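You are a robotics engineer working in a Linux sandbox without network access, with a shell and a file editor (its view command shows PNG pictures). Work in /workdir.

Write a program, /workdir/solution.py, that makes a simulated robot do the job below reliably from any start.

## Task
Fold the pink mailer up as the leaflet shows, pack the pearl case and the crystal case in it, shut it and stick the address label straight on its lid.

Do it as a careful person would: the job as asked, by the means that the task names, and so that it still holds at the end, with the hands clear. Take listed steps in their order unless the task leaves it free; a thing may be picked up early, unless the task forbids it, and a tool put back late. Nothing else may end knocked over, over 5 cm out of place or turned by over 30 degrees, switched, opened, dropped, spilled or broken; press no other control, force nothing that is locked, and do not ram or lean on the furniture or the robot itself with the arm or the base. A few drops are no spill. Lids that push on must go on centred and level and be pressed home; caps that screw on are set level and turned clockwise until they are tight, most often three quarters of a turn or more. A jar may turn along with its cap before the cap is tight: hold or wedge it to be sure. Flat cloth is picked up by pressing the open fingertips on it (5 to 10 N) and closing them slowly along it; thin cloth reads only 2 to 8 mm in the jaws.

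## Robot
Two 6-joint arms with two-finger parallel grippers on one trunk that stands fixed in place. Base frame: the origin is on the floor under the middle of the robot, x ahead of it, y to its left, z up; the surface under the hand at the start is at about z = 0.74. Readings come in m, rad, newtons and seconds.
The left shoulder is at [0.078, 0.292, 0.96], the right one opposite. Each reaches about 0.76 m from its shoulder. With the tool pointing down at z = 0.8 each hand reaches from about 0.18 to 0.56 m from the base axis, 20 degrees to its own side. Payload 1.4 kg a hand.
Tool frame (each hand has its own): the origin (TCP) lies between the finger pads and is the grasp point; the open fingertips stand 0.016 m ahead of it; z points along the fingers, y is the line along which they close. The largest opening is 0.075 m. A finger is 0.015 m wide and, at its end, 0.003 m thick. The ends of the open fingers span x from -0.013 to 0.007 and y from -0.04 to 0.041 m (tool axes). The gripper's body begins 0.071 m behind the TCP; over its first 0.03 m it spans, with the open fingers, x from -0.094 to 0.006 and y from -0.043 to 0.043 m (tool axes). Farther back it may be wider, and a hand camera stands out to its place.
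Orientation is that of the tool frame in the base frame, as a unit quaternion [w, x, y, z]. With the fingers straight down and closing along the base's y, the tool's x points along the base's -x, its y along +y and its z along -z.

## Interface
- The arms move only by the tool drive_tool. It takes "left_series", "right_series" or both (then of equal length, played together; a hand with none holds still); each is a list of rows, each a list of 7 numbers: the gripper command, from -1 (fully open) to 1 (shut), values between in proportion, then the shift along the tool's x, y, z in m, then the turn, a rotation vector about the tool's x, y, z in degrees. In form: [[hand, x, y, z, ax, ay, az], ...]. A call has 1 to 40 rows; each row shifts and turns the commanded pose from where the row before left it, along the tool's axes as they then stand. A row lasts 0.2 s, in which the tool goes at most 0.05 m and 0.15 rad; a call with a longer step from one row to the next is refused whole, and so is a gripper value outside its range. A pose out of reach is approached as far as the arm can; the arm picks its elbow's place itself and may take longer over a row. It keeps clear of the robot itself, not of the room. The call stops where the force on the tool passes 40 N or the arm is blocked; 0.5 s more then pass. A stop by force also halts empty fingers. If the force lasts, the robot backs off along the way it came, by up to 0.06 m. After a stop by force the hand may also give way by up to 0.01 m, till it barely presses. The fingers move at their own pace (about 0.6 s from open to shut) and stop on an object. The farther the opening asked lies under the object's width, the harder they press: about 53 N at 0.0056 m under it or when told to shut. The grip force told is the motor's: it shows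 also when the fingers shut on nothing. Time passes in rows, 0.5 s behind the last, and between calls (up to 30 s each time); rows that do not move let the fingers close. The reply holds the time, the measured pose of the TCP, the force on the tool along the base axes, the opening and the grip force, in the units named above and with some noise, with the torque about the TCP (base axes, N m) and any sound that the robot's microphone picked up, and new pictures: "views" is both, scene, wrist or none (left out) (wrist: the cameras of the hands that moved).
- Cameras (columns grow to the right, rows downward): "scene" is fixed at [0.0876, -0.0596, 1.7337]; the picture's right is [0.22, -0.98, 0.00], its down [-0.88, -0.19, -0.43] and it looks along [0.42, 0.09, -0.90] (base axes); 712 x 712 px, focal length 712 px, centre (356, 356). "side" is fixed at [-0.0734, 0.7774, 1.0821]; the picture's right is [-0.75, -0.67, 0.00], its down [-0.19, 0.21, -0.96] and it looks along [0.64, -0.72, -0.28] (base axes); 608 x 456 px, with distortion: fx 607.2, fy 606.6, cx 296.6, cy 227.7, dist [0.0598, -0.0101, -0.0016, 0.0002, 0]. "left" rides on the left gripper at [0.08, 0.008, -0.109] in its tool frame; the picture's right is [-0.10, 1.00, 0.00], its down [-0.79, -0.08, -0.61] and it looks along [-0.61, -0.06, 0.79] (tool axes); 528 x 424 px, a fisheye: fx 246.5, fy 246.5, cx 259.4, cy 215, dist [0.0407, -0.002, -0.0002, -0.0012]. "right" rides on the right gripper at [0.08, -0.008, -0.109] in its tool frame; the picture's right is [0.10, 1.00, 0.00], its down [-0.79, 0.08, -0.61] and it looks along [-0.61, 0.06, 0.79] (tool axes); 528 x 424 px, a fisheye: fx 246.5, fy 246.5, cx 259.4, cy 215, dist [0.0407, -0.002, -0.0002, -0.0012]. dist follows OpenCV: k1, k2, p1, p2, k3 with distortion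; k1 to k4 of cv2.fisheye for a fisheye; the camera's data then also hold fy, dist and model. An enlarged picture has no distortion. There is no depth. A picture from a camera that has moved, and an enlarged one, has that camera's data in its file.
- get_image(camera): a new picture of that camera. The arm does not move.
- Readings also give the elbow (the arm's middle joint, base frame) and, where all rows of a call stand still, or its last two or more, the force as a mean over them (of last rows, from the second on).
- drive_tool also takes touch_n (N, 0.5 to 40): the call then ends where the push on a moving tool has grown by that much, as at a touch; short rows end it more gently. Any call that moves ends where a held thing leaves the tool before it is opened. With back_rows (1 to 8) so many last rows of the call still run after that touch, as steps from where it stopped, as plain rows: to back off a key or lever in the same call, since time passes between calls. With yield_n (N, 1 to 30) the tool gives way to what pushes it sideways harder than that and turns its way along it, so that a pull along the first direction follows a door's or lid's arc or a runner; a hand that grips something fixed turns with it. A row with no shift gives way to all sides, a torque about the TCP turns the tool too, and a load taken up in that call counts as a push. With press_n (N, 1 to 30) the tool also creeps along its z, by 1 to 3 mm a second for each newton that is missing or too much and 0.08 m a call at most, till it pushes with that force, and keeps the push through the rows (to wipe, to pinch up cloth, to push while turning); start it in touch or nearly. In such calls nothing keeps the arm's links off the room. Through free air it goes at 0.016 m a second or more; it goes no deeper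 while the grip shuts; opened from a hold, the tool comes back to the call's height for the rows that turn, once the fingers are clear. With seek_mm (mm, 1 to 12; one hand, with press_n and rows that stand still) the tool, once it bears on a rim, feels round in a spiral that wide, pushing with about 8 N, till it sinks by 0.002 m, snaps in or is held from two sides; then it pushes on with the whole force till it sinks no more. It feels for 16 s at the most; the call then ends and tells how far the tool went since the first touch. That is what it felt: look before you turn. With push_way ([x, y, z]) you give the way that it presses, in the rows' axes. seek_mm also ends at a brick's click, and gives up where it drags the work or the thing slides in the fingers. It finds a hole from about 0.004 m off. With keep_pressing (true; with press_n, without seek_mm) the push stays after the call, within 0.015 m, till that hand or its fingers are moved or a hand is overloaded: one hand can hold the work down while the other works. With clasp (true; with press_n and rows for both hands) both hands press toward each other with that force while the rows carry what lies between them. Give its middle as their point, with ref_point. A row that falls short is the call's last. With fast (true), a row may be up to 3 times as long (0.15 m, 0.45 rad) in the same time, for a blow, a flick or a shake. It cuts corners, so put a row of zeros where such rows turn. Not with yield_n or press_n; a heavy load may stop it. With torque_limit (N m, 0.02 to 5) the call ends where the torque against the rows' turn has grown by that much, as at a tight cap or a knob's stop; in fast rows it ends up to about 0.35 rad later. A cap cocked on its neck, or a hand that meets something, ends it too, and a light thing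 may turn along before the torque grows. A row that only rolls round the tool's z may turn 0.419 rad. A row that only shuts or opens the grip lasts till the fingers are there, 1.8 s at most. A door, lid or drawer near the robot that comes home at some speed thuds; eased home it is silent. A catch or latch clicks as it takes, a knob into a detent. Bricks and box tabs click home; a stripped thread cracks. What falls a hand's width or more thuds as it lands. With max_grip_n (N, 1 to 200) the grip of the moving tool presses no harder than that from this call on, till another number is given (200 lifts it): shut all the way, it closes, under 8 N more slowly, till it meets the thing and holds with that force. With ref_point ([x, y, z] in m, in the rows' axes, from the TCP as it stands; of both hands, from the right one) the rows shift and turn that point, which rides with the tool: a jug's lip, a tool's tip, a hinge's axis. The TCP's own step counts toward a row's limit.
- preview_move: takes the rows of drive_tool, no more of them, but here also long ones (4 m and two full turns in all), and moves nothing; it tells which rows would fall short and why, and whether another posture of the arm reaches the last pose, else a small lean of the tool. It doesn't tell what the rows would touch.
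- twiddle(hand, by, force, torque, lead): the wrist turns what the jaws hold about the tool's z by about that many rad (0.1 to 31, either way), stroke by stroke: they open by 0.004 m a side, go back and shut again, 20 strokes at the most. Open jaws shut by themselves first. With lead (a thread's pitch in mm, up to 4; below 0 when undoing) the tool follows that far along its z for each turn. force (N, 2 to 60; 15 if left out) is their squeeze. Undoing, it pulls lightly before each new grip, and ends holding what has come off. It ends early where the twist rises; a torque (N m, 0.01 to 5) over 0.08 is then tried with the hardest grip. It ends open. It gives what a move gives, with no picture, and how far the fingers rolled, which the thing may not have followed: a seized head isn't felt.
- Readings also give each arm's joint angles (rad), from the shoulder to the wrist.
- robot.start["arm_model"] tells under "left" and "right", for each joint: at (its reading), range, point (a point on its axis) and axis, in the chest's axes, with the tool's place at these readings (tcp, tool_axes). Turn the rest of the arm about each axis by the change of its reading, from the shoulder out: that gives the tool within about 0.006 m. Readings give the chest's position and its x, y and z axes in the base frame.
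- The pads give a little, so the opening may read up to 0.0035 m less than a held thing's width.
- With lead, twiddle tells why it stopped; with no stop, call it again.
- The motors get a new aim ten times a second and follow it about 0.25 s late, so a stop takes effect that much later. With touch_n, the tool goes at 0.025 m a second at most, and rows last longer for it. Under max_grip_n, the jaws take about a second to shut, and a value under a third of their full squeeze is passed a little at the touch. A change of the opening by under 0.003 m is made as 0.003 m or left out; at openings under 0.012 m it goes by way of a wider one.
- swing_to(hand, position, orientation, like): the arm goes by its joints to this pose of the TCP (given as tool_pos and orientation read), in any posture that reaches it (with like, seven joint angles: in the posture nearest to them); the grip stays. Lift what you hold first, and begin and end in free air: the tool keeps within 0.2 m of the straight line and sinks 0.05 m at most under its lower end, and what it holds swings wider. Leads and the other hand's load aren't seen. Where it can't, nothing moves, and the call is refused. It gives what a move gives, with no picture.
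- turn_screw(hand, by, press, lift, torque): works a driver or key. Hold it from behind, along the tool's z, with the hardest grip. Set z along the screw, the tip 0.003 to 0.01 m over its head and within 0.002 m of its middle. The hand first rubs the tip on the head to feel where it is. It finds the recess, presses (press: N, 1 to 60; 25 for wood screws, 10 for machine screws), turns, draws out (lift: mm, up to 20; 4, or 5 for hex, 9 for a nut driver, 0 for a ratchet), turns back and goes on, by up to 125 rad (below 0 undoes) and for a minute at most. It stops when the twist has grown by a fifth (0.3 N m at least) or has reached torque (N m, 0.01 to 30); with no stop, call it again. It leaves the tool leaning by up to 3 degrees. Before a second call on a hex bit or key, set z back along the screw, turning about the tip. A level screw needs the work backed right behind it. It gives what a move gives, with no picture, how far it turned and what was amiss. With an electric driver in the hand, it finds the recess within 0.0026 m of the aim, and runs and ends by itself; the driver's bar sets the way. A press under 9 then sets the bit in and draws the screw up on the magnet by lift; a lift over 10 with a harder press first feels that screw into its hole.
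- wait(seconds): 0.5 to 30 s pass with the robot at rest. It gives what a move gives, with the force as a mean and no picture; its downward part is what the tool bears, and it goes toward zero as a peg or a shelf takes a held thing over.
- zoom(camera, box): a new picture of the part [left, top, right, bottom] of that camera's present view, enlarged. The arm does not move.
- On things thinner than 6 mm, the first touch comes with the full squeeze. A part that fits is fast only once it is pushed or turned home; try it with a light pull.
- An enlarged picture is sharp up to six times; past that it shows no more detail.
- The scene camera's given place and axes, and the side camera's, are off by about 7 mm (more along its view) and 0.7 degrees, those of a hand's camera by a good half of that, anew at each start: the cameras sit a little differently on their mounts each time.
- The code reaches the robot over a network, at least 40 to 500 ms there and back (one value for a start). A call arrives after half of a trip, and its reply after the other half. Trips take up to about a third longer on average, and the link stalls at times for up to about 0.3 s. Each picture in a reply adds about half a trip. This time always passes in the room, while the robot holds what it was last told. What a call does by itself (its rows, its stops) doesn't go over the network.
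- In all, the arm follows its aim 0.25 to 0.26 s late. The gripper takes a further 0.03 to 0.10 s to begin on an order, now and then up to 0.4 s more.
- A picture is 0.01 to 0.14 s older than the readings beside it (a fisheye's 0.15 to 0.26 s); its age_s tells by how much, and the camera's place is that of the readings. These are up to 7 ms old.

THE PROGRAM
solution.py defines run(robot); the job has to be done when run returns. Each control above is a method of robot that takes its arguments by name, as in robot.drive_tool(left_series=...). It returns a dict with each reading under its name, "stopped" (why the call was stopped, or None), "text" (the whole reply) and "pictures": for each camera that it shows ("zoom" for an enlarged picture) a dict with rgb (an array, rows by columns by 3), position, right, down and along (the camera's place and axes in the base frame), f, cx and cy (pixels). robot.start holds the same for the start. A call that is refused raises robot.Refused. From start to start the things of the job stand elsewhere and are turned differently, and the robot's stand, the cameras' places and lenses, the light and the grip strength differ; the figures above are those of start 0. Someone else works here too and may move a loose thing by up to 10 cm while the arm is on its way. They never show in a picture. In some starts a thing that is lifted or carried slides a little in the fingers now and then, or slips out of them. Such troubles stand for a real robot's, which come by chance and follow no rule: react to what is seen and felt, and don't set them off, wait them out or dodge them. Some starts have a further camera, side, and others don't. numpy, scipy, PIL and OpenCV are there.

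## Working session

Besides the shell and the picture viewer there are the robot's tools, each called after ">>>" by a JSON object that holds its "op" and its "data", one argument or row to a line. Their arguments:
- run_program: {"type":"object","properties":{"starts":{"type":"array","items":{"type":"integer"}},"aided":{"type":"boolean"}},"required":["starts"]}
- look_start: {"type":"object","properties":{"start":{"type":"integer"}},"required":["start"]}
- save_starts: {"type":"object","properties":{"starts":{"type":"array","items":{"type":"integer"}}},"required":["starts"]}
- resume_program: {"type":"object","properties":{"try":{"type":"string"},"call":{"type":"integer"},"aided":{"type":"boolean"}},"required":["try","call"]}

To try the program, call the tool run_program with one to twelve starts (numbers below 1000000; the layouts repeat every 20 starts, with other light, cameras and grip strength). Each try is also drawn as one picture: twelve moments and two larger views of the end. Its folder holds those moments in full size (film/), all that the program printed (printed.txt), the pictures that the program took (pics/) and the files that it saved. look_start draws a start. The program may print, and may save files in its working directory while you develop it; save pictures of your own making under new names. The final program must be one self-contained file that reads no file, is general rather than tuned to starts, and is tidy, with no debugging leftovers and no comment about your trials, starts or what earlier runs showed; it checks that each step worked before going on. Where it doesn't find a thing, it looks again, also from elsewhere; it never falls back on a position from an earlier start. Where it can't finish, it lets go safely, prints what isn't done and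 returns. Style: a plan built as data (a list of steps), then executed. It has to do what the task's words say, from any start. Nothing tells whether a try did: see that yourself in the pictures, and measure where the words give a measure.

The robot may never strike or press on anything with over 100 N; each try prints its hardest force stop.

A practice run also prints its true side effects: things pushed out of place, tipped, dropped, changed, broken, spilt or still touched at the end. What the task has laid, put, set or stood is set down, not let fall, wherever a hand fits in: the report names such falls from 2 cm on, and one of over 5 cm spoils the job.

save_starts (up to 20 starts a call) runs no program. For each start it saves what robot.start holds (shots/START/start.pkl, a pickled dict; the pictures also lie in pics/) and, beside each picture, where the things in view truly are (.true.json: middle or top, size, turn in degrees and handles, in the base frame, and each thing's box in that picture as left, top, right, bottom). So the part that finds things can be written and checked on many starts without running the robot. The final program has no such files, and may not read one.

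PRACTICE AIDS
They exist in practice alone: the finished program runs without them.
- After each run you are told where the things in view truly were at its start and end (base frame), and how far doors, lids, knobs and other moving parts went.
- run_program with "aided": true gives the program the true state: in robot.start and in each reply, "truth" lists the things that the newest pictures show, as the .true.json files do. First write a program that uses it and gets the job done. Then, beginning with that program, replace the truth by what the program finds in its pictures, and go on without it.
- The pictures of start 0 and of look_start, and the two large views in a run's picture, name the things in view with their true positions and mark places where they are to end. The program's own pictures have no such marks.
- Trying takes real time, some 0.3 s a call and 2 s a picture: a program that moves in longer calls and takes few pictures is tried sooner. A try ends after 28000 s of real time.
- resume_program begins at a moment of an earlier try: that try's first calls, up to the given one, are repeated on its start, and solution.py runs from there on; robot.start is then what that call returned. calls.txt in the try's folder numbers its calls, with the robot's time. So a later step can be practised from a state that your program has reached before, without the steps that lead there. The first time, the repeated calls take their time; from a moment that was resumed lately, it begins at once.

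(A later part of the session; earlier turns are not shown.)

>>> {"op": "run_program", "data": {
  "starts": [21,28,31,37,32,38],
  "aided": true
}}

```text
start 21: the program ran to its end; ended at 1139 s after 613 calls; force stops 0; side effects: none; picture: runs/077_start21/film.png
truly, at the start (base frame, m): pink mailer middle [0.361, -0.129, 0.741], turned -109.0 degrees; pearl case middle [0.492, 0.115, 0.748], turned -180.0 degrees; pink mailer inside top [0.365, -0.13, 0.742], turned -109.0 degrees; crystal case middle [0.619, 0.053, 0.748], turned -18.0 degrees; address label middle [0.53, -0.431, 0.815], turned -93.0 degrees; pink mailer left front ear middle [0.324, 0.002, 0.741], turned to -0.0 degrees (shut 90.0, open 0.0); pink mailer left inner wall middle [0.42, 0.04, 0.741], turned to 0.0 degrees (shut 90.0, open 0.0); pink mailer left wall top middle [0.41, 0.012, 0.741], turned to 0.0 degrees (shut 90.0, open 0.0); pink mailer left outer wall middle [0.4, -0.016, 0.741], turned to -0.0 degrees (shut 90.0, open 0.0); pink mailer front wall middle [0.286, -0.103, 0.741], turned to 0.0 degrees (shut 90.0, open 0.0); pink mailer right outer wall middle [0.322, -0.242, 0.741], turned to -0.0 degrees (shut 90.0, open 0.0); pink mailer right wall top middle [0.312, -0.27, 0.741], turned to 0.0 degrees (shut 90.0, open 0.0); pink mailer left back ear middle [0.471, -0.049, 0.741], turned to 0.0 degrees (shut 90.0, open 0.0); pink mailer right inner wall middle [0.302, -0.298, 0.741], turned to 0.0 degrees (shut 90.0, open 0.0); pink mailer right front ear middle [0.25, -0.209, 0.741], turned to -0.0 degrees (shut 90.0, open 0.0); pink mailer right back ear middle [0.398, -0.26, 0.741], turned to 0.0 degrees (shut 90.0, open 0.0)
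truly, at the end (base frame, m): pink mailer middle [0.376, -0.002, 0.778], turned -96.0 degrees; pearl case middle [0.602, 0.225, 0.748], turned 180.0 degrees; pink mailer inside top [0.379, -0.002, 0.776], turned -96.0 degrees; crystal case middle [0.627, 0.323, 0.748], turned -40.0 degrees; address label middle [0.53, -0.431, 0.815], turned -93.0 degrees; pink mailer right inner wall middle [0.366, -0.179, 0.786], turned to 23.1 degrees (shut 90.0, open 0.0); pink mailer right wall top middle [0.361, -0.151, 0.778], turned to -0.3 degrees (shut 90.0, open 0.0); pink mailer left front ear middle [0.381, 0.088, 0.821], turned to 87.8 degrees (shut 90.0, open 0.0); pink mailer left wall top middle [0.42, 0.121, 0.81], turned to 39.1 degrees (shut 90.0, open 0.0); pink mailer right front ear middle [0.363, -0.087, 0.821], turned to 97.2 degrees (shut 90.0, open 0.0); pink mailer right outer wall middle [0.364, -0.121, 0.778], turned to 0.7 degrees (shut 90.0, open 0.0); pink mailer left inner wall middle [0.426, 0.095, 0.819], turned to 69.6 degrees (shut 90.0, open 0.0); pink mailer left outer wall middle [0.402, 0.105, 0.793], turned to 50.8 degrees (shut 90.0, open 0.0); pink mailer right back ear middle [0.429, -0.102, 0.763], turned to 77.0 degrees (shut 90.0, open 0.0); pink mailer front wall middle [0.355, 0.0, 0.836], turned to 83.5 degrees (shut 90.0, open 0.0); pink mailer right lid wing middle [0.508, -0.118, 0.741], turned to 0.2 degrees (shut 90.0, open 0.0)
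truly, parts that move: pink mailer left front ear turns from 90 (shut) to 0 (open) degrees: -0 at the start, -12.7 to 162.1 on the way, 87.8 at the end; pink mailer left inner wall turns from 90 (shut) to 0 (open) degrees: 0 at the start, 0 to 135.3 on the way, 69.6 at the end; pink mailer left wall top turns from 90 (shut) to 0 (open) degrees: 0 at the start, -4.2 to 73.7 on the way, 39.1 at the end; pink mailer left outer wall turns from 90 (shut) to 0 (open) degrees: -0 at the start, -0.2 to 90.9 on the way, 50.8 at the end; pink mailer front wall turns from 90 (shut) to 0 (open) degrees: 0 at the start, 0 to 142.2 on the way, 83.5 at the end; pink mailer right outer wall turns from 90 (shut) to 0 (open) degrees: -0 at the start, -0.2 to 1.3 on the way, 0.7 at the end; pink mailer right wall top turns from 90 (shut) to 0 (open) degrees: 0 at the start, -1.6 to 3.4 on the way, -0.3 at the end; pink mailer left back ear turns from 90 (shut) to 0 (open) degrees: 0 at the start, 0 to 157.7 on the way, 89.4 at the end

start 28: the program ran to its end; ended at 1742 s after 764 calls; force stops 0; side effects: none; picture: runs/077_start28/film.png
truly, at the start (base frame, m): pink mailer middle [0.341, 0.09, 0.741], turned -108.0 degrees; pearl case middle [0.389, 0.361, 0.748], turned -78.0 degrees; pink mailer inside top [0.345, 0.089, 0.742], turned -108.0 degrees; crystal case middle [0.507, 0.306, 0.748], turned 82.0 degrees; address label middle [0.568, -0.261, 0.815], turned -61.0 degrees; pink mailer right wall top middle [0.295, -0.052, 0.741], turned to 0.0 degrees (shut 90.0, open 0.0); pink mailer right outer wall middle [0.304, -0.024, 0.741], turned to -0.0 degrees (shut 90.0, open 0.0); pink mailer right inner wall middle [0.285, -0.08, 0.741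], turned to 0.0 degrees (shut 90.0, open 0.0); pink mailer left inner wall middle [0.396, 0.26, 0.741], turned to 0.0 degrees (shut 90.0, open 0.0); pink mailer right front ear middle [0.232, 0.008, 0.741], turned to -0.0 degrees (shut 90.0, open 0.0); pink mailer left wall top middle [0.387, 0.232, 0.741], turned to 0.0 degrees (shut 90.0, open 0.0); pink mailer left front ear middle [0.301, 0.221, 0.741], turned to -0.0 degrees (shut 90.0, open 0.0); pink mailer left outer wall middle [0.378, 0.204, 0.741], turned to -0.0 degrees (shut 90.0, open 0.0); pink mailer right back ear middle [0.38, -0.04, 0.741], turned to 0.0 degrees (shut 90.0, open 0.0); pink mailer left back ear middle [0.45, 0.172, 0.741], turned to 0.0 degrees (shut 90.0, open 0.0); pink mailer front wall middle [0.266, 0.115, 0.741], turned to 0.0 degrees (shut 90.0, open 0.0)
truly, at the end (base frame, m): pink mailer middle [0.36, -0.05, 0.741], turned -64.0 degrees; crystal case middle [0.39, -0.066, 0.75], turned -155.0 degrees; address label middle [0.568, -0.261, 0.815], turned -61.0 degrees; pink mailer left lid wing middle [0.322, 0.023, 0.813], turned to 90.1 degrees (shut 90.0, open 0.0); pink mailer left wall top middle [0.321, 0.031, 0.796], turned to 82.7 degrees (shut 90.0, open 0.0); pink mailer right lid wing middle [0.395, -0.125, 0.813], turned to 88.6 degrees (shut 90.0, open 0.0); pink mailer left outer wall middle [0.319, 0.033, 0.769], turned to 89.5 degrees (shut 90.0, open 0.0); pink mailer right wall top middle [0.4, -0.13, 0.796], turned to 81.3 degrees (shut 90.0, open 0.0); pink mailer left inner wall middle [0.322, 0.028, 0.77], turned to 96.5 degrees (shut 90.0, open 0.0); pink mailer right front ear middle [0.373, -0.143, 0.767], turned to 89.5 degrees (shut 90.0, open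 0.0); pink mailer right outer wall middle [0.401, -0.132, 0.769], turned to 89.6 degrees (shut 90.0, open 0.0); pink mailer right inner wall middle [0.398, -0.127, 0.77], turned to 97.9 degrees (shut 90.0, open 0.0); pink mailer lid middle [0.37, -0.045, 0.828], turned to 50.1 degrees (shut 90.0, open 0.0); pink mailer right back ear middle [0.426, -0.117, 0.767], turned to 89.5 degrees (shut 90.0, open 0.0); pink mailer tuck flap middle [0.314, -0.072, 0.851], turned to 57.6 degrees (shut 90.0, open 0.0); label feeder middle [0.606, -0.24, 0.777], turned -61.0 degrees
truly, parts that move: pink mailer right wall top turns from 90 (shut) to 0 (open) degrees: 0 at the start, -1.2 to 83.7 on the way, 81.3 at the end; pink mailer right outer wall turns from 90 (shut) to 0 (open) degrees: -0 at the start, -0.2 to 90.6 on the way, 89.6 at the end; pink mailer right inner wall turns from 90 (shut) to 0 (open) degrees: 0 at the start, 0 to 138.5 on the way, 97.9 at the end; pink mailer left inner wall turns from 90 (shut) to 0 (open) degrees: 0 at the start, -0.1 to 130.9 on the way, 96.5 at the end; pink mailer right front ear turns from 90 (shut) to 0 (open) degrees: -0 at the start, -11.2 to 162.1 on the way, 89.5 at the end; pink mailer left wall top turns from 90 (shut) to 0 (open) degrees: 0 at the start, -1 to 84.9 on the way, 82.7 at the end; pink mailer left front ear turns from 90 (shut) to 0 (open) degrees: -0 at the start, -11.2 to 162 on the way, 89.5 at the end; pink mailer left outer wall turns from 90 (shut) to 0 (open) degrees: -0 at the start, -0.2 to 90.5 on the way, 89.5 at the end

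start 31: the program ran to its end; ended at 501 s after 256 calls; force stops 0; side effects: none; picture: runs/077_start31/film.png
truly, at the start (base frame, m): pink mailer middle [0.295, 0.009, 0.741], turned -109.0 degrees; pearl case middle [0.511, 0.131, 0.748], turned 86.0 degrees; pink mailer inside top [0.299, 0.008, 0.742], turned -109.0 degrees; crystal case middle [0.341, 0.292, 0.748], turned -116.0 degrees; address label middle [0.339, -0.295, 0.815], turned -78.0 degrees; pink mailer left outer wall middle [0.334, 0.122, 0.741], turned to -0.0 degrees (shut 90.0, open 0.0); pink mailer left wall top middle [0.344, 0.151, 0.741], turned to 0.0 degrees (shut 90.0, open 0.0); pink mailer left front ear middle [0.258, 0.14, 0.741], turned to -0.0 degrees (shut 90.0, open 0.0); pink mailer left inner wall middle [0.353, 0.179, 0.741], turned to 0.0 degrees (shut 90.0, open 0.0); pink mailer left back ear middle [0.405, 0.09, 0.741], turned to 0.0 degrees (shut 90.0, open 0.0); pink mailer front wall middle [0.22, 0.035, 0.741], turned to 0.0 degrees (shut 90.0, open 0.0); pink mailer right outer wall middle [0.257, -0.104, 0.741], turned to -0.0 degrees (shut 90.0, open 0.0); pink mailer right wall top middle [0.247, -0.132, 0.741], turned to 0.0 degrees (shut 90.0, open 0.0); pink mailer right front ear middle [0.185, -0.072, 0.741], turned to -0.0 degrees (shut 90.0, open 0.0); pink mailer back wall middle [0.371, -0.016, 0.741], turned to -0.0 degrees (shut 90.0, open 0.0); pink mailer right inner wall middle [0.238, -0.16, 0.741], turned to 0.0 degrees (shut 90.0, open 0.0)
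truly, at the end (base frame, m): pink mailer middle [0.319, 0.059, 0.741], turned -89.0 degrees; pearl case middle [0.502, 0.324, 0.748], turned 1.0 degrees; pink mailer inside top [0.323, 0.059, 0.743], turned -89.0 degrees; crystal case middle [0.351, 0.399, 0.748], turned -160.0 degrees; address label middle [0.339, -0.295, 0.815], turned -78.0 degrees; pink mailer right lid wing middle [0.48, -0.041, 0.741], turned to 0.0 degrees (shut 90.0, open 0.0); pink mailer right back ear middle [0.399, -0.051, 0.746], turned to 13.0 degrees (shut 90.0, open 0.0); pink mailer lid middle [0.477, 0.061, 0.741], turned to 0.0 degrees (shut 90.0, open 0.0); pink mailer back wall middle [0.399, 0.06, 0.741], turned to -0.0 degrees (shut 90.0, open 0.0); pink mailer tuck flap middle [0.552, 0.062, 0.741], turned to 0.5 degrees (shut 90.0, open 0.0); pink mailer right outer wall middle [0.321, -0.061, 0.741], turned to 0.1 degrees (shut 90.0, open 0.0); pink mailer right wall top middle [0.322, -0.091, 0.741], turned to -0.8 degrees (shut 90.0, open 0.0); pink mailer right inner wall middle [0.322, -0.119, 0.749], turned to 18.2 degrees (shut 90.0, open 0.0); pink mailer left back ear middle [0.396, 0.148, 0.764], turned to 93.2 degrees (shut 90.0, open 0.0); pink mailer left lid wing middle [0.477, 0.163, 0.741], turned to 0.2 degrees (shut 90.0, open 0.0); pink mailer left inner wall middle [0.317, 0.236, 0.752], turned to 23.4 degrees (shut 90.0, open 0.0)
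truly, parts that move: pink mailer left outer wall turns from 90 (shut) to 0 (open) degrees: -0 at the start, -0.2 to 0.1 on the way, -0 at the end; pink mailer left wall top turns from 90 (shut) to 0 (open) degrees: 0 at the start, -1.6 to 3.9 on the way, 0.7 at the end; pink mailer left front ear turns from 90 (shut) to 0 (open) degrees: -0 at the start, -0 to 0.2 on the way, 0.2 at the end; pink mailer left inner wall turns from 90 (shut) to 0 (open) degrees: 0 at the start, 0 to 49.1 on the way, 23.4 at the end; pink mailer left back ear turns from 90 (shut) to 0 (open) degrees: 0 at the start, 0 to 157.4 on the way, 93.2 at the end; pink mailer front wall turns from 90 (shut) to 0 (open) degrees: 0 at the start, 0 to 0.3 on the way, 0.3 at the end; pink mailer right outer wall turns from 90 (shut) to 0 (open) degrees: -0 at the start, -0.1 to 0.1 on the way, 0.1 at the end; pink mailer right wall top turns from 90 (shut) to 0 (open) degrees: 0 at the start, -1 to 3.5 on the way, -0.8 at the end

start 37: the program ran to its end; ended at 2414 s after 1054 calls; force stops 0; side effects: none; picture: runs/077_start37/film.png
truly, at the start (base frame, m): pink mailer middle [0.264, -0.122, 0.741], turned -91.0 degrees; pearl case middle [0.214, 0.246, 0.748], turned 99.0 degrees; pink mailer inside top [0.268, -0.122, 0.742], turned -91.0 degrees; crystal case middle [0.357, 0.294, 0.748], turned 142.0 degrees; address label middle [0.384, -0.335, 0.815], turned -86.0 degrees; pink mailer back wall middle [0.343, -0.123, 0.741], turned to -0.0 degrees (shut 90.0, open 0.0); pink mailer lid middle [0.421, -0.124, 0.741], turned to -0.0 degrees (shut 90.0, open 0.0); pink mailer right back ear middle [0.341, -0.235, 0.741], turned to 0.0 degrees (shut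 90.0, open 0.0); pink mailer right lid wing middle [0.422, -0.226, 0.741], turned to 0.0 degrees (shut 90.0, open 0.0); pink mailer right outer wall middle [0.263, -0.242, 0.741], turned to -0.0 degrees (shut 90.0, open 0.0); pink mailer left inner wall middle [0.266, 0.057, 0.741], turned to 0.0 degrees (shut 90.0, open 0.0); label feeder middle [0.426, -0.332, 0.777], turned -86.0 degrees; pink mailer tuck flap middle [0.496, -0.124, 0.741], turned to -0.0 degrees (shut 90.0, open 0.0); pink mailer right wall top middle [0.262, -0.272, 0.741], turned to 0.0 degrees (shut 90.0, open 0.0); pink mailer left wall top middle [0.265, 0.027, 0.741], turned to 0.0 degrees (shut 90.0, open 0.0); pink mailer left back ear middle [0.343, -0.011, 0.741], turned to 0.0 degrees (shut 90.0, open 0.0)
truly, at the end (base frame, m): pink mailer middle [0.356, 0.0, 0.741], turned -90.0 degrees; pink mailer inside top [0.36, 0.0, 0.742], turned -90.0 degrees; address label middle [0.354, -0.02, 0.795], turned -90.0 degrees; label feeder middle [0.426, -0.332, 0.777], turned -86.0 degrees; pink mailer left wall top middle [0.356, 0.09, 0.796], turned to 86.0 degrees (shut 90.0, open 0.0); pink mailer right wall top middle [0.356, -0.089, 0.796], turned to 81.4 degrees (shut 90.0, open 0.0); pink mailer left outer wall middle [0.356, 0.093, 0.769], turned to 89.5 degrees (shut 90.0, open 0.0); pink mailer left front ear middle [0.326, 0.09, 0.767], turned to 89.6 degrees (shut 90.0, open 0.0); pink mailer right outer wall middle [0.356, -0.092, 0.769], turned to 89.5 degrees (shut 90.0, open 0.0); pink mailer left lid wing middle [0.356, 0.083, 0.774], turned to 90.0 degrees (shut 90.0, open 0.0); pink mailer left inner wall middle [0.356, 0.087, 0.769], turned to 93.2 degrees (shut 90.0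, open 0.0); pink mailer right lid wing middle [0.356, -0.082, 0.774], turned to 89.6 degrees (shut 90.0, open 0.0); pink mailer right inner wall middle [0.356, -0.086, 0.77], turned to 97.7 degrees (shut 90.0, open 0.0); pink mailer lid middle [0.356, 0.0, 0.794], turned to 91.2 degrees (shut 90.0, open 0.0); pink mailer back wall middle [0.408, 0.0, 0.769], turned to 91.3 degrees (shut 90.0, open 0.0); pink mailer front wall middle [0.303, 0.001, 0.768], turned to 89.2 degrees (shut 90.0, open 0.0)
truly, parts that move: pink mailer back wall turns from 90 (shut) to 0 (open) degrees: -0 at the start, -0.2 to 91.5 on the way, 91.3 at the end; pink mailer lid turns from 90 (shut) to 0 (open) degrees: -0 at the start, -29.1 to 91.5 on the way, 91.2 at the end; pink mailer right back ear turns from 90 (shut) to 0 (open) degrees: 0 at the start, 0 to 155.5 on the way, 89.5 at the end; pink mailer right lid wing turns from 90 (shut) to 0 (open) degrees: 0 at the start, 0 to 151.3 on the way, 89.6 at the end; pink mailer right outer wall turns from 90 (shut) to 0 (open) degrees: -0 at the start, -0.2 to 90.5 on the way, 89.5 at the end; pink mailer left inner wall turns from 90 (shut) to 0 (open) degrees: 0 at the start, 0 to 133.4 on the way, 93.2 at the end; pink mailer tuck flap turns from 90 (shut) to 0 (open) degrees: -0 at the start, -0 to 122.9 on the way, 88.3 at the end; pink mailer right wall top turns from 90 (shut) to 0 (open) degrees: 0 at the start, -1.2 to 83.7 on the way, 81.4 at the end

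start 32: the program ran to its end; ended at 168 s after 86 calls; force stops 0; side effects: none; picture: runs/077_start32/film.png
truly, at the start (base frame, m): pink mailer middle [0.276, -0.058, 0.741], turned -56.0 degrees; pearl case middle [0.292, 0.278, 0.748], turned 12.0 degrees; pink mailer inside top [0.279, -0.055, 0.742], turned -56.0 degrees; crystal case middle [0.473, 0.263, 0.748], turned -92.0 degrees; address label middle [0.37, -0.357, 0.815], turned -61.0 degrees; pink mailer right outer wall middle [0.343, -0.156, 0.741], turned to -0.0 degrees (shut 90.0, open 0.0); pink mailer right wall top middle [0.36, -0.181, 0.741], turned to 0.0 degrees (shut 90.0, open 0.0); pink mailer right front ear middle [0.274, -0.194, 0.741], turned to -0.0 degrees (shut 90.0, open 0.0); pink mailer right back ear middle [0.403, -0.106, 0.741], turned to 0.0 degrees (shut 90.0, open 0.0); pink mailer right inner wall middle [0.376, -0.206, 0.741], turned to 0.0 degrees (shut 90.0, open 0.0); pink mailer front wall middle [0.21, -0.102, 0.741], turned to 0.0 degrees (shut 90.0, open 0.0); pink mailer back wall middle [0.341, -0.013, 0.741], turned to -0.0 degrees (shut 90.0, open 0.0); pink mailer left lid wing middle [0.349, 0.116, 0.741], turned to 0.0 degrees (shut 90.0, open 0.0); pink mailer left back ear middle [0.277, 0.079, 0.741], turned to 0.0 degrees (shut 90.0, open 0.0); pink mailer right lid wing middle [0.464, -0.053, 0.741], turned to 0.0 degrees (shut 90.0, open 0.0); pink mailer lid middle [0.406, 0.031, 0.741], turned to -0.0 degrees (shut 90.0, open 0.0)
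truly, at the end (base frame, m): pink mailer middle [0.298, -0.001, 0.741], turned -98.0 degrees; pearl case middle [0.292, 0.278, 0.748], turned 12.0 degrees; pink mailer inside top [0.302, -0.001, 0.743], turned -98.0 degrees; crystal case middle [0.473, 0.263, 0.748], turned -92.0 degrees; address label middle [0.37, -0.357, 0.815], turned -61.0 degrees; pink mailer lid middle [0.454, -0.022, 0.741], turned to 0.0 degrees (shut 90.0, open 0.0); pink mailer tuck flap middle [0.528, -0.032, 0.741], turned to 0.1 degrees (shut 90.0, open 0.0); pink mailer back wall middle [0.377, -0.011, 0.741], turned to -0.0 degrees (shut 90.0, open 0.0); pink mailer left lid wing middle [0.469, 0.079, 0.741], turned to 0.3 degrees (shut 90.0, open 0.0); pink mailer right lid wing middle [0.442, -0.123, 0.741], turned to 0.3 degrees (shut 90.0, open 0.0); pink mailer left back ear middle [0.39, 0.1, 0.741], turned to 0.3 degrees (shut 90.0, open 0.0); pink mailer right back ear middle [0.361, -0.122, 0.741], turned to 0.3 degrees (shut 90.0, open 0.0); leaflet middle [0.67, 0.013, 0.873], turned -101.0 degrees; pink mailer left outer wall middle [0.314, 0.118, 0.741], turned to 0.0 degrees (shut 90.0, open 0.0); pink mailer right outer wall middle [0.282, -0.119, 0.741], turned to 0.0 degrees (shut 90.0, open 0.0); pink mailer left inner wall middle [0.322, 0.177, 0.741], turned to 0.0 degrees (shut 90.0, open 0.0)
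truly, parts that move: pink mailer right outer wall turns from 90 (shut) to 0 (open) degrees: -0 at the start, -0.1 to -0 on the way, 0 at the end; pink mailer right wall top turns from 90 (shut) to 0 (open) degrees: 0 at the start, 0 to 0.7 on the way, 0.7 at the end; pink mailer right front ear turns from 90 (shut) to 0 (open) degrees: -0 at the start, -0 to 0.1 on the way, 0.1 at the end; pink mailer right back ear turns from 90 (shut) to 0 (open) degrees: 0 at the start, 0 to 0.3 on the way, 0.3 at the end; pink mailer right inner wall turns from 90 (shut) to 0 (open) degrees: 0 at the start, 0 to 0 on the way, -0 at the end; pink mailer front wall turns from 90 (shut) to 0 (open) degrees: 0 at the start, 0 to 0.2 on the way, 0.2 at the end; pink mailer back wall turns from 90 (shut) to 0 (open) degrees: -0 at the start, -0.1 to -0 on the way, -0 at the end; pink mailer left lid wing turns from 90 (shut) to 0 (open) degrees: 0 at the start, 0 to 0.3 on the way, 0.3 at the end

start 38: the program ran to its end; ended at 505 s after 285 calls; force stops 0; side effects: none; picture: runs/077_start38/film.png
truly, at the start (base frame, m): pink mailer middle [0.31, -0.054, 0.741], turned -102.0 degrees; pearl case middle [0.466, 0.116, 0.748], turned -131.0 degrees; pink mailer inside top [0.314, -0.055, 0.742], turned -102.0 degrees; crystal case middle [0.332, 0.282, 0.748], turned 11.0 degrees; address label middle [0.497, -0.24, 0.815], turned -108.0 degrees; pink mailer left inner wall middle [0.347, 0.121, 0.741], turned to 0.0 degrees (shut 90.0, open 0.0); pink mailer left wall top middle [0.341, 0.092, 0.741], turned to 0.0 degrees (shut 90.0, open 0.0); pink mailer left outer wall middle [0.335, 0.062, 0.741], turned to -0.0 degrees (shut 90.0,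 open 0.0); pink mailer left front ear middle [0.257, 0.071, 0.741], turned to -0.0 degrees (shut 90.0, open 0.0); pink mailer right outer wall middle [0.285, -0.171, 0.741], turned to -0.0 degrees (shut 90.0, open 0.0); pink mailer right back ear middle [0.363, -0.18, 0.741], turned to 0.0 degrees (shut 90.0, open 0.0); pink mailer right wall top middle [0.279, -0.201, 0.741], turned to 0.0 degrees (shut 90.0, open 0.0); pink mailer left back ear middle [0.41, 0.039, 0.741], turned to 0.0 degrees (shut 90.0, open 0.0); pink mailer back wall middle [0.388, -0.071, 0.741], turned to -0.0 degrees (shut 90.0, open 0.0); pink mailer right front ear middle [0.211, -0.148, 0.741], turned to -0.0 degrees (shut 90.0, open 0.0); pink mailer right inner wall middle [0.273, -0.23, 0.741], turned to 0.0 degrees (shut 90.0, open 0.0)
truly, at the end (base frame, m): pink mailer middle [0.31, 0.005, 0.741], turned -100.0 degrees; pearl case middle [0.477, 0.276, 0.748], turned -180.0 degrees; pink mailer inside top [0.314, 0.004, 0.743], turned -100.0 degrees; crystal case middle [0.332, 0.282, 0.748], turned 11.0 degrees; address label middle [0.497, -0.24, 0.815], turned -108.0 degrees; pink mailer left lid wing middle [0.484, 0.079, 0.741], turned to 0.1 degrees (shut 90.0, open 0.0); pink mailer lid middle [0.466, -0.022, 0.741], turned to 0.0 degrees (shut 90.0, open 0.0); pink mailer left back ear middle [0.402, 0.078, 0.764], turned to 94.0 degrees (shut 90.0, open 0.0); pink mailer tuck flap middle [0.539, -0.035, 0.741], turned to 0.4 degrees (shut 90.0, open 0.0); pink mailer back wall middle [0.389, -0.009, 0.741], turned to -0.0 degrees (shut 90.0, open 0.0); leaflet middle [0.686, 0.058, 0.873], turned -86.0 degrees; pink mailer right lid wing middle [0.449, -0.123, 0.741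], turned to 0.4 degrees (shut 90.0, open 0.0); pink mailer left outer wall middle [0.331, 0.123, 0.741], turned to 0.0 degrees (shut 90.0, open 0.0); pink mailer left wall top middle [0.336, 0.152, 0.741], turned to 0.3 degrees (shut 90.0, open 0.0); pink mailer left inner wall middle [0.34, 0.179, 0.752], turned to 24.4 degrees (shut 90.0, open 0.0); pink mailer right back ear middle [0.368, -0.118, 0.745], turned to 9.1 degrees (shut 90.0, open 0.0)
truly, parts that move: pink mailer left inner wall turns from 90 (shut) to 0 (open) degrees: 0 at the start, 0 to 49.6 on the way, 24.4 at the end; pink mailer left wall top turns from 90 (shut) to 0 (open) degrees: 0 at the start, -0.9 to 3.7 on the way, 0.3 at the end; pink mailer left outer wall turns from 90 (shut) to 0 (open) degrees: -0 at the start, -0.1 to 0.2 on the way, 0 at the end; pink mailer left front ear turns from 90 (shut) to 0 (open) degrees: -0 at the start, -0 to 0.2 on the way, 0.1 at the end; pink mailer right outer wall turns from 90 (shut) to 0 (open) degrees: -0 at the start, -0.2 to 0.2 on the way, -0 at the end; pink mailer right back ear turns from 90 (shut) to 0 (open) degrees: 0 at the start, 0 to 9.1 on the way, 9.1 at the end; pink mailer right wall top turns from 90 (shut) to 0 (open) degrees: 0 at the start, -1 to 3.9 on the way, 0.4 at the end; pink mailer left back ear turns from 90 (shut) to 0 (open) degrees: 0 at the start, 0 to 158.7 on the way, 94 at the end
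```

```bash
cd /workdir/dev; ./sm 077; for r in /workdir/runs/077*; do grep -h "\] calibration" $r/log.txt | sed 's/.*calibration \[[^]]*\] //; s/\] .*/]/'; grep -h "look [0-9]" $r/log.txt | awk '{print $4 $5}' | sed 's/.*e/e/' | awk 'NR%5==1' | head -8| tr '\n' ' '; echo; done
```

```text
077_start21 #2 d d T[109:left inner 5] #3 d T[160:right inner 7] #4 Sp d d #8 Sc d T[350:front 9] #13 T[490:left wall has got away] L[497:d-5,-1,0 q0.63] L[501:d-0,-1,-1 q0.68] T[511:left wall has got away] T[531:left wall has got away] L[541:d-1,2,-1 q0.69] T[589:left wall has not clicked home] T[606:left wall has got away] {GIVEN UP} [607 calls]
077_start28 #2 T[88:left inner 3] #3 d T[139:right inner 8] dddd #8 T[289:front 9] #13 T[414:left wall has got away] L[420:d-3,1,2 q0.63] L[424:d-1,-0,-0 q0.66] gL[426:1.1,2.0,0.0 q0.52] T[434:left wall has got away] L[442:d-3,-2,1 q0.69] L[446:d-0,1,-1 q0.68] clickclick #14 clickclick #19 T[649:tuck 52] #20 L[705:d-76,-7,12 q0.74] T[705:lid 27] gR[711:0.2,1.4,0.0 q0.03] T[711:mailer is not where it was] L[717:d6,51,-7 q0.73] gL[720:5.5,-11.3,0.0 q0.14] T[720:mailer is not where it was] L[726:d12,-46,8 q0.74] gL[728:-1.8,-8.0,0.0 q0.10] T[728:mailer is not where it was] L[734:d22,-43,7 q0.72] L[764:d32,16,9 q0.72] T[764:lid 51] {GIVEN UP} [764 calls]
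077_start31 #2 T[89:left inner 7] #3 Sp d #5 Sc d gL[218:0.1,0.6,0.0 q0.51] #7 d T[256:a pose lies out of right arm's reach] T[256:a pose lies out of right arm's reach] T[256:a pose lies out of right arm's reach] T[256:a pose lies out of right arm's reach] T[256:a pose lies out of right arm's reach] {GIVEN UP} [256 calls]
077_start32 #2 d d T[86:a pose lies out of right arm's reach] T[86:a pose lies out of right arm's reach] T[86:a pose lies out of right arm's reach] T[86:a pose lies out of right arm's reach] T[86:a pose lies out of right arm's reach] {GIVEN UP} [86 calls]
077_start37 #2 d T[98:left inner 8] d #6 d T[210:right back ear 6] d #8 d T[286:front 7] #9 Sc F ![340:"left hand out of reach, approached as far as arm can: row 1] T[340:a pose lies out of left arm's reach] F F Sp d d d dddd #13 T[661:left wall has not clicked home] T[678:left wall has got away] T[698:left wall has got away] clickclick #14 clickclick #19 gR[928:-1.2,6.0,0.0 q0.73] #21 {pinch Pinch(hand='right', side=1, tilt=35, roll=0)} d L[988:d31,1,1 q0.74] gR[990:4.6,-1.8,0.0 q0.84] ![997:row 2 (right hand): held thing left tool; commanded pose is ] {note left on feeder 0.0} #22 {in label 20,-1,-0.2 e-2,1,-0.6 q0.89} #23 {in label 20,-1,-0.1 e-2,1,-0.6 q0.91} d {in label 20,-1,-0.4 e-2,-0,-0.3 q0.89} {END OK} [1054 calls]
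077_start38 #2 d T[99:left inner 3] #3 Sp d #4 T[194:left back ear 5] d #6 d T[244:a pose lies out of right arm's reach] d #7 d T[283:a pose lies out of left arm's reach] T[285:a pose lies out of left arm's reach] T[285:a pose lies out of left arm's reach] T[285:a pose lies out of left arm's reach] T[285:a pose lies out of left arm's reach] {GIVEN UP} [285 calls]
[0.9 0.6 1.  3.1 1.8 1.  1.4 0.4 0.8 1.8 1.6 2.7 1.2 1.2]
e-1,2,-0.4 e0,2,-0.5 e-0,1,-0.1 e0,1,-0.5 e-1,2,-0.5 e-1,1,0.1 e-1,0,-0.3 e-1,3,0.1 
[0.4 1.2 1.5 2.4 1.6 1.4 0.7 0.8 0.6 1.8 2.9 2.4 1.2 0.9]
e-2,0,-0.1 e-2,1,0.1 e-2,1,-0.2 e-2,1,0.1 e-2,1,-0.4 e-2,-1,-0.2 e-2,1,-0.3 e-3,1,-0.1 
[0.6 1.3 2.5 0.9 1.6 0.8 0.9 1.1 2.  3.1 1.1 1.  1.4]
e-2,0,0.3 e-3,0,-0.1 e-2,1,0.4 
[0.6 0.5 1.5 3.7 1.4 0.9 1.1 0.8 1.1 1.7 1.6 2.1 1.1 1.1]
e-2,-1,0.4 
[0.5 1.2 1.8 2.  2.3 1.  0.6 0.4 0.7 1.7 2.1 2.7 0.2 1.9]
e-1,-0,0.6 e-1,-1,0.2 e-2,-1,0.1 e-2,-1,-0.1 e-2,-1,0.4 e-1,-1,0.4 e-2,-1,-0.0 e-2,-1,-0.2 
[0.4 1.2 1.3 2.4 1.3 0.4 0.2 0.6 0.8 2.3 1.8 1.6 0.8 1.1]
e-1,-1,-0.0 e-1,-0,-0.5 e-1,-0,-0.3 e-1,-1,-0.5 
```

```bash
cd /workdir/dev; W=170 ./seg 077_start32 80 86 | head -12; W=170 ./seg 077_start31 254 256 | head -8;  W=170 ./seg 077_start38 236 244;  W=170 ./seg 077_start38 276 285 | head -12
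```

```text
[80] look 272,10,-95 d-18,10,1 e-1,-2,-0.3 q0.90 
[80] room [  0.272   0.01  -95.269] -> [  0.29   0.   -96.  ] rating 14
[80] drag mailer 4 of 4 [('left', array([0.28, 0.2 , 0.74]), array([-1.,  0.,  0.])), ('right', array([ 0.44, -0.  ,  0.74]), array([-1.,  0.,  0.]))]
[86] TROUBLE a pose lies out of the right arm's reach
[86] TROUBLE a pose lies out of the right arm's reach
[86] TROUBLE a pose lies out of the right arm's reach
[86] TROUBLE a pose lies out of the right arm's reach
[86] TROUBLE a pose lies out of the right arm's reach
[86] GIVEN UP
[256] TROUBLE a pose lies out of the right arm's reach
[256] TROUBLE a pose lies out of the right arm's reach
[256] TROUBLE a pose lies out of the right arm's reach
[256] TROUBLE a pose lies out of the right arm's reach
[256] TROUBLE a pose lies out of the right arm's reach
[256] GIVEN UP
[236] . l L -101,74,90 e -1,0,-2 F 0.5,0.0,-1.3 g0 | R 46,-21,-0 e 1,-1,-2 F 1.0,0.3,23.1 g0  | box -1,2,1 0 t0 lbe=94
[237] . r L -101,75,90 e -1,1,-2 F -0.2,-0.9,0.4 g0 | R 45,-21,91 e 0,-1,1 F 0.8,0.1,-1.2 g0  | box -1,2,1 0 t0 
[243] look 330,-3,-90 d-0,0,-0 e-2,-1,-0.1 q0.91 lbe=99/94
[243] === step 6 lift the right back ear cpu 33
[243] room [  0.33   -0.003 -90.094] -> [  0.3   0.  -90. ] rating 14
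[243] drag mailer 5 of 5 [('left', array([0.37, 0.13, 0.74]), array([-1.,  0.,  0.])), ('right', array([ 0.5 , -0.09,  0.74]), array([-1.,  0.,  0.]))]
[244] TROUBLE a pose lies out of the right arm's reach
[278] look 290,1,-89 d-0,-0,-0 e-1,-1,-0.5 q0.89 lbe=99/94 rbe=9
[278] === step 7 fold the right back ear cpu 41
[278] room [  0.29    0.001 -89.459] -> [   0.31    0.   -102.  ] rating 14
[278] drag mailer 5 of 5 [('left', array([0.43, 0.11, 0.74]), array([-1.,  0.,  0.])), ('right', array([ 0.28, -0.09,  0.74]), array([-1.,  0.,  0.]))]
[283] TROUBLE a pose lies out of the left arm's reach
[285] TROUBLE a pose lies out of the left arm's reach
[285] TROUBLE a pose lies out of the left arm's reach
[285] TROUBLE a pose lies out of the left arm's reach
[285] TROUBLE a pose lies out of the left arm's reach
[285] GIVEN UP
```

```bash
cd /workdir/dev; W=170 ./seg 077_start28 68 112; W=170 ./seg 073_start36 66 95 | head -24
```

```text
[71] look 339,90,-108 d-0,0,-0 e-2,0,-0.1 q0.88 
[71] === step 2 loosen the left inner wall cpu 10
[73] gL -1.3,0.4,0.0 q0.83
[76] . l L -172,-0,5 e 0,-0,0 F 0.5,-0.6,-0.1 g69  | box -0,2,1 0 t0 
[77] . l L -172,-1,-3 e 1,-1,-4 F -0.3,3.3,20.3 g68  | box -0,2,1 0 t0 
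[78] . l L -172,-1,-3 e 1,-1,-4 F -1.7,3.0,19.3 g64  | box -1,2,1 0 t0 
[79] . l L -172,-1,-0 e -0,-1,-4 F -1.2,2.1,22.7 g64  | box -1,2,1 0 t0 li=4 lt=4
[80] . l L -155,-1,9 e 7,-1,-12 F -0.3,-0.9,6.2 g29  | box -0,2,1 0 t0 
[82] . l L -162,-1,5 e 7,-1,-7 F 2.3,0.6,4.0 g30  | box -0,2,1 0 t0 
[83] . l L -175,1,74 e -1,1,-1 F 1.2,2.7,-1.6 g72  | box 5,3,1 1 t0 
[88] look 338,86,-108 d-1,-5,0 e-2,1,-0.6 q0.89 li=3
[88] TROUBLE the left inner stands at 3 degrees
[92] look 338,86,-108 d0,0,0 e-2,1,-0.6 q0.89 li=3
[94] gL -1.3,0.4,0.0 q0.82
[98] . l L -172,-0,5 e 1,-0,-1 F -0.5,1.2,-0.3 g68  | box 0,2,1 1 t0 
[99] . l L -172,-1,-3 e 1,-1,-4 F 1.5,2.1,21.2 g68  | box 0,2,1 1 t0 
[100] . l L -173,-1,-3 e 0,-1,-4 F -0.1,2.2,19.1 g62  | box -2,2,1 -0 t0 
[101] . l L -173,-1,-0 e -0,-1,-4 F -1.5,2.1,21.5 g62  | box -2,2,1 -0 t0 li=7 lt=4
[102] . l L -164,-0,17 e -1,-0,-4 F -2.5,1.4,10.3 g48  | box 2,2,1 1 t0 li=49 lt=2
[104] . l L -171,-1,10 e -2,-1,-2 F -0.9,1.7,8.5 g48  | box 2,2,1 1 t0 li=31
[105] . l L -174,-2,73 e 0,-2,-1 F -0.6,-0.5,0.0 g71  | box 5,2,1 1 t0 li=26
[110] look 336,80,-107 d-2,-6,0 e-2,0,-0.2 q0.89 li=25
[110] === step 3 loosen the right inner wall cpu 12
[110] room [   0.336    0.08  -107.23 ] -> [  0.34   0.   -90.  ] rating 14
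[110] drag mailer 8 of 8 [('left', array([0.43, 0.19, 0.74]), array([-1.,  0.,  0.])), ('right', array([ 0.44, -0.05,  0.74]), array([-0.9,  0. , -0.3]))]
[71] look 378,40,-73 d-0,0,-0 e2,10,2.3 q0.89 
[71] === step 2 loosen the left inner wall cpu 12
[71] room [  0.378   0.04  -72.712] -> [  0.37   0.04 -90.  ] rating 14
[71] drag mailer 6 of 6 [('left', array([0.31, 0.22, 0.74]), array([-1.,  0.,  0.])), ('right', array([ 0.35, -0.04,  0.74]), array([-1.,  0.,  0.]))]
[82] look 360,46,-91 d-10,6,-1 e2,9,2.3 q0.90 
[84] gL 0.4,0.1,0.0 q0.87
[87] . l L -173,-0,5 e 0,-0,-0 F 0.1,-0.3,0.3 g69  | box 9,-2,1 -2 t0 
[88] . l L -174,-0,-2 e -1,-0,-3 F 2.3,2.4,22.8 g69  | box 9,-2,1 -2 t0 
[89] . l L -173,-1,-2 e -1,-1,-3 F 0.2,1.3,24.2 g64  | box 7,-2,1 -2 t0 
[90] . l L -163,-0,19 e -3,-0,-5 F -1.2,-0.4,17.4 g48  | box 11,-2,1 -2 t0 li=55
[92] . l L -174,0,12 e -4,0,-3 F 0.2,3.6,12.5 g48  | box 11,-2,1 -2 t0 li=31 lt=-2
[93] . l L -174,3,76 e 0,3,-1 F 0.3,0.3,-1.0 g72  | box 12,-2,1 -1 t0 li=27
```

```bash
cd /workdir/dev; cat x_flip.py | head -50; for r in 074 075; do W=150 ./lg $r | cut -c1-150 | head -30; done
```

```text
Job.go=_go
def trial(job, hand, name, along, body, grip, press, chunks, beyond=2.5, inset0=14, tilt=-2):
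    hinge, out, length = crease(name, along)
    squeezed = 0.03; res=[]; b0=tpose('mailer')
    def axes(angle): return turn(np.cross(out, UP), angle) @ pointing(body)
    def heel(height, force=0, rows=1):
        return aim(hinge + out * (length + beyond) + (height - 1.6) * UP, axes(tilt), length + beyond+inset0, out, rows=rows)._replace(push=push(-force * UP))
    def toe(angle, force, opened=0, height=0, rows=1):
        span = inset * np.cos(np.radians(angle)) + np.sqrt(length ** 2 - (inset * np.sin(np.radians(angle))) ** 2) - angle / 30
        one = aim(spot + height * UP, axes(angle), span + opened, -out, -force * UP, rows)
        return one if opened else one._replace(gap=squeezed)
    def note():
        o,a=placed(job.poses['mailer']); p,R=job.rig.where(hand); r=np.degrees(rotvec(a.T@R@pointing(body).T)); F=a.T@job.rig.force(hand)
        res.append(f"r{r@np.cross(out,UP):.1f}/{r@out:.1f} g{job.rig.gap(hand)*1000:.1f} b{(a.T@((tpose('mailer')-b0)*[1000,1000,0]))@out:.0f} F{F@out:.0f},{F[2]:.0f} a{tang(0)[name]:.1f}")
    inset, spot = 10, hinge - 14 * out
    yield approach(hand, heel(60))
    yield go(hand, heel(4), rest=2, settle=True, max_grip_n=200)
    yield go(hand, heel(0, rows=2), heel(0, press), rest=1); note()
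    yield go(hand, Aim(gap=squeezed), rest=6, max_grip_n=grip); note()
    inset += if_small(1000 * job.rig.gap(hand) - length - inset, 18)
    spot = hinge + out * (if_small((1000 * job.fingertip(hand) - hinge) @ out - (length - inset) / 2, 9) - inset)
    for ch in chunks:
        yield go(hand, *[toe(a, press) for a in ch], rest=1); note()
        if PICS: job.rig.see(hand, job.rig.where(hand)[0]+np.array([[0,.045,0],[0,-.045,0]])@job.rig.where(hand)[1].T,25)
        if job.rig.gap(hand)<0.04: break
    yield go(hand, toe(ch[-1]/2, 0.6*press), swing=0.08)
    yield go(hand, toe(ch[-1]/2, 0, 10, 3, 3), toe(ch[-1]/2, 0, 10, 60), max_grip_n=200)
    log(f'G {grip} P {press} |',' | '.join(res))
def exper(job):
    hand,name,along,body=ARGS
    for tr in TRIALS:
        job.make_room(flip(job,hand,name,along,body,32))
        hinge, out, length = crease(name, along)
        job.perform(trial(job,hand,name,along,body,*tr))
        if tang(0)[name]>1:
            job.perform([go(hand,aim(hinge+out*(length-10)+50*UP,pointing(body),length+3,out),aim(hinge+out*(length-10),pointing(body),length+3,out,-3*UP),rest=3),go(hand,aim(hinge+out*(length-10)+30*UP,pointing(body),length+3,out))])
        job.busy.clear(); job.look()
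def log_look(*a): pass
def log_glance(*a): pass
/workdir/runs/074_start28
[247] === step 8 x cpu 1
[256] Traceback line 2436, in trial < line 1828, in <genexpr> < line 1828, in perform < line 2446, in exper < line 2297, in attempt < line 2406, in ru
/workdir/runs/075_start28
[247] === step 8 x cpu 1
[269] G 7 P 16 | r-1.2/0.1 g70.4 b0 F-3,24 a0.2 | r-1.4/0.2 g63.0 b3 F-0,22 a0.1 | r1.5/-0.1 g63.0 b3 F2,21 a3.3 | r4.5/-0.1 g62.8 b3 F1,21 a6.9 | r7.
[300] G 7 P 16 | r-1.1/0.0 g69.7 b0 F-1,24 a1.8 | r-1.2/-0.3 g65.1 b2 F-1,26 a1.9 | r1.5/-0.7 g64.9 b2 F1,23 a4.5 | r4.3/-0.4 g64.6 b2 F1,24 a8.0 | r7
[332] G 12 P 16 | r-1.4/-0.3 g70.2 b0 F-4,25 a8.2 | r-1.3/-0.6 g59.6 b2 F1,26 a8.2 | r1.3/-0.8 g59.3 b2 F2,25 a11.1 | r4.5/-0.8 g59.1 b2 F1,24 a14.8 |
[365] G 18 P 16 | r-1.2/0.1 g69.9 b0 F-0,22 a11.3 | r-1.5/0.1 g61.6 b2 F2,24 a11.5 | r2.0/-0.1 g61.4 b2 F2,23 a15.5 | r4.9/-0.1 g61.2 b2 F2,23 a19.1 |
[372] END OK
```

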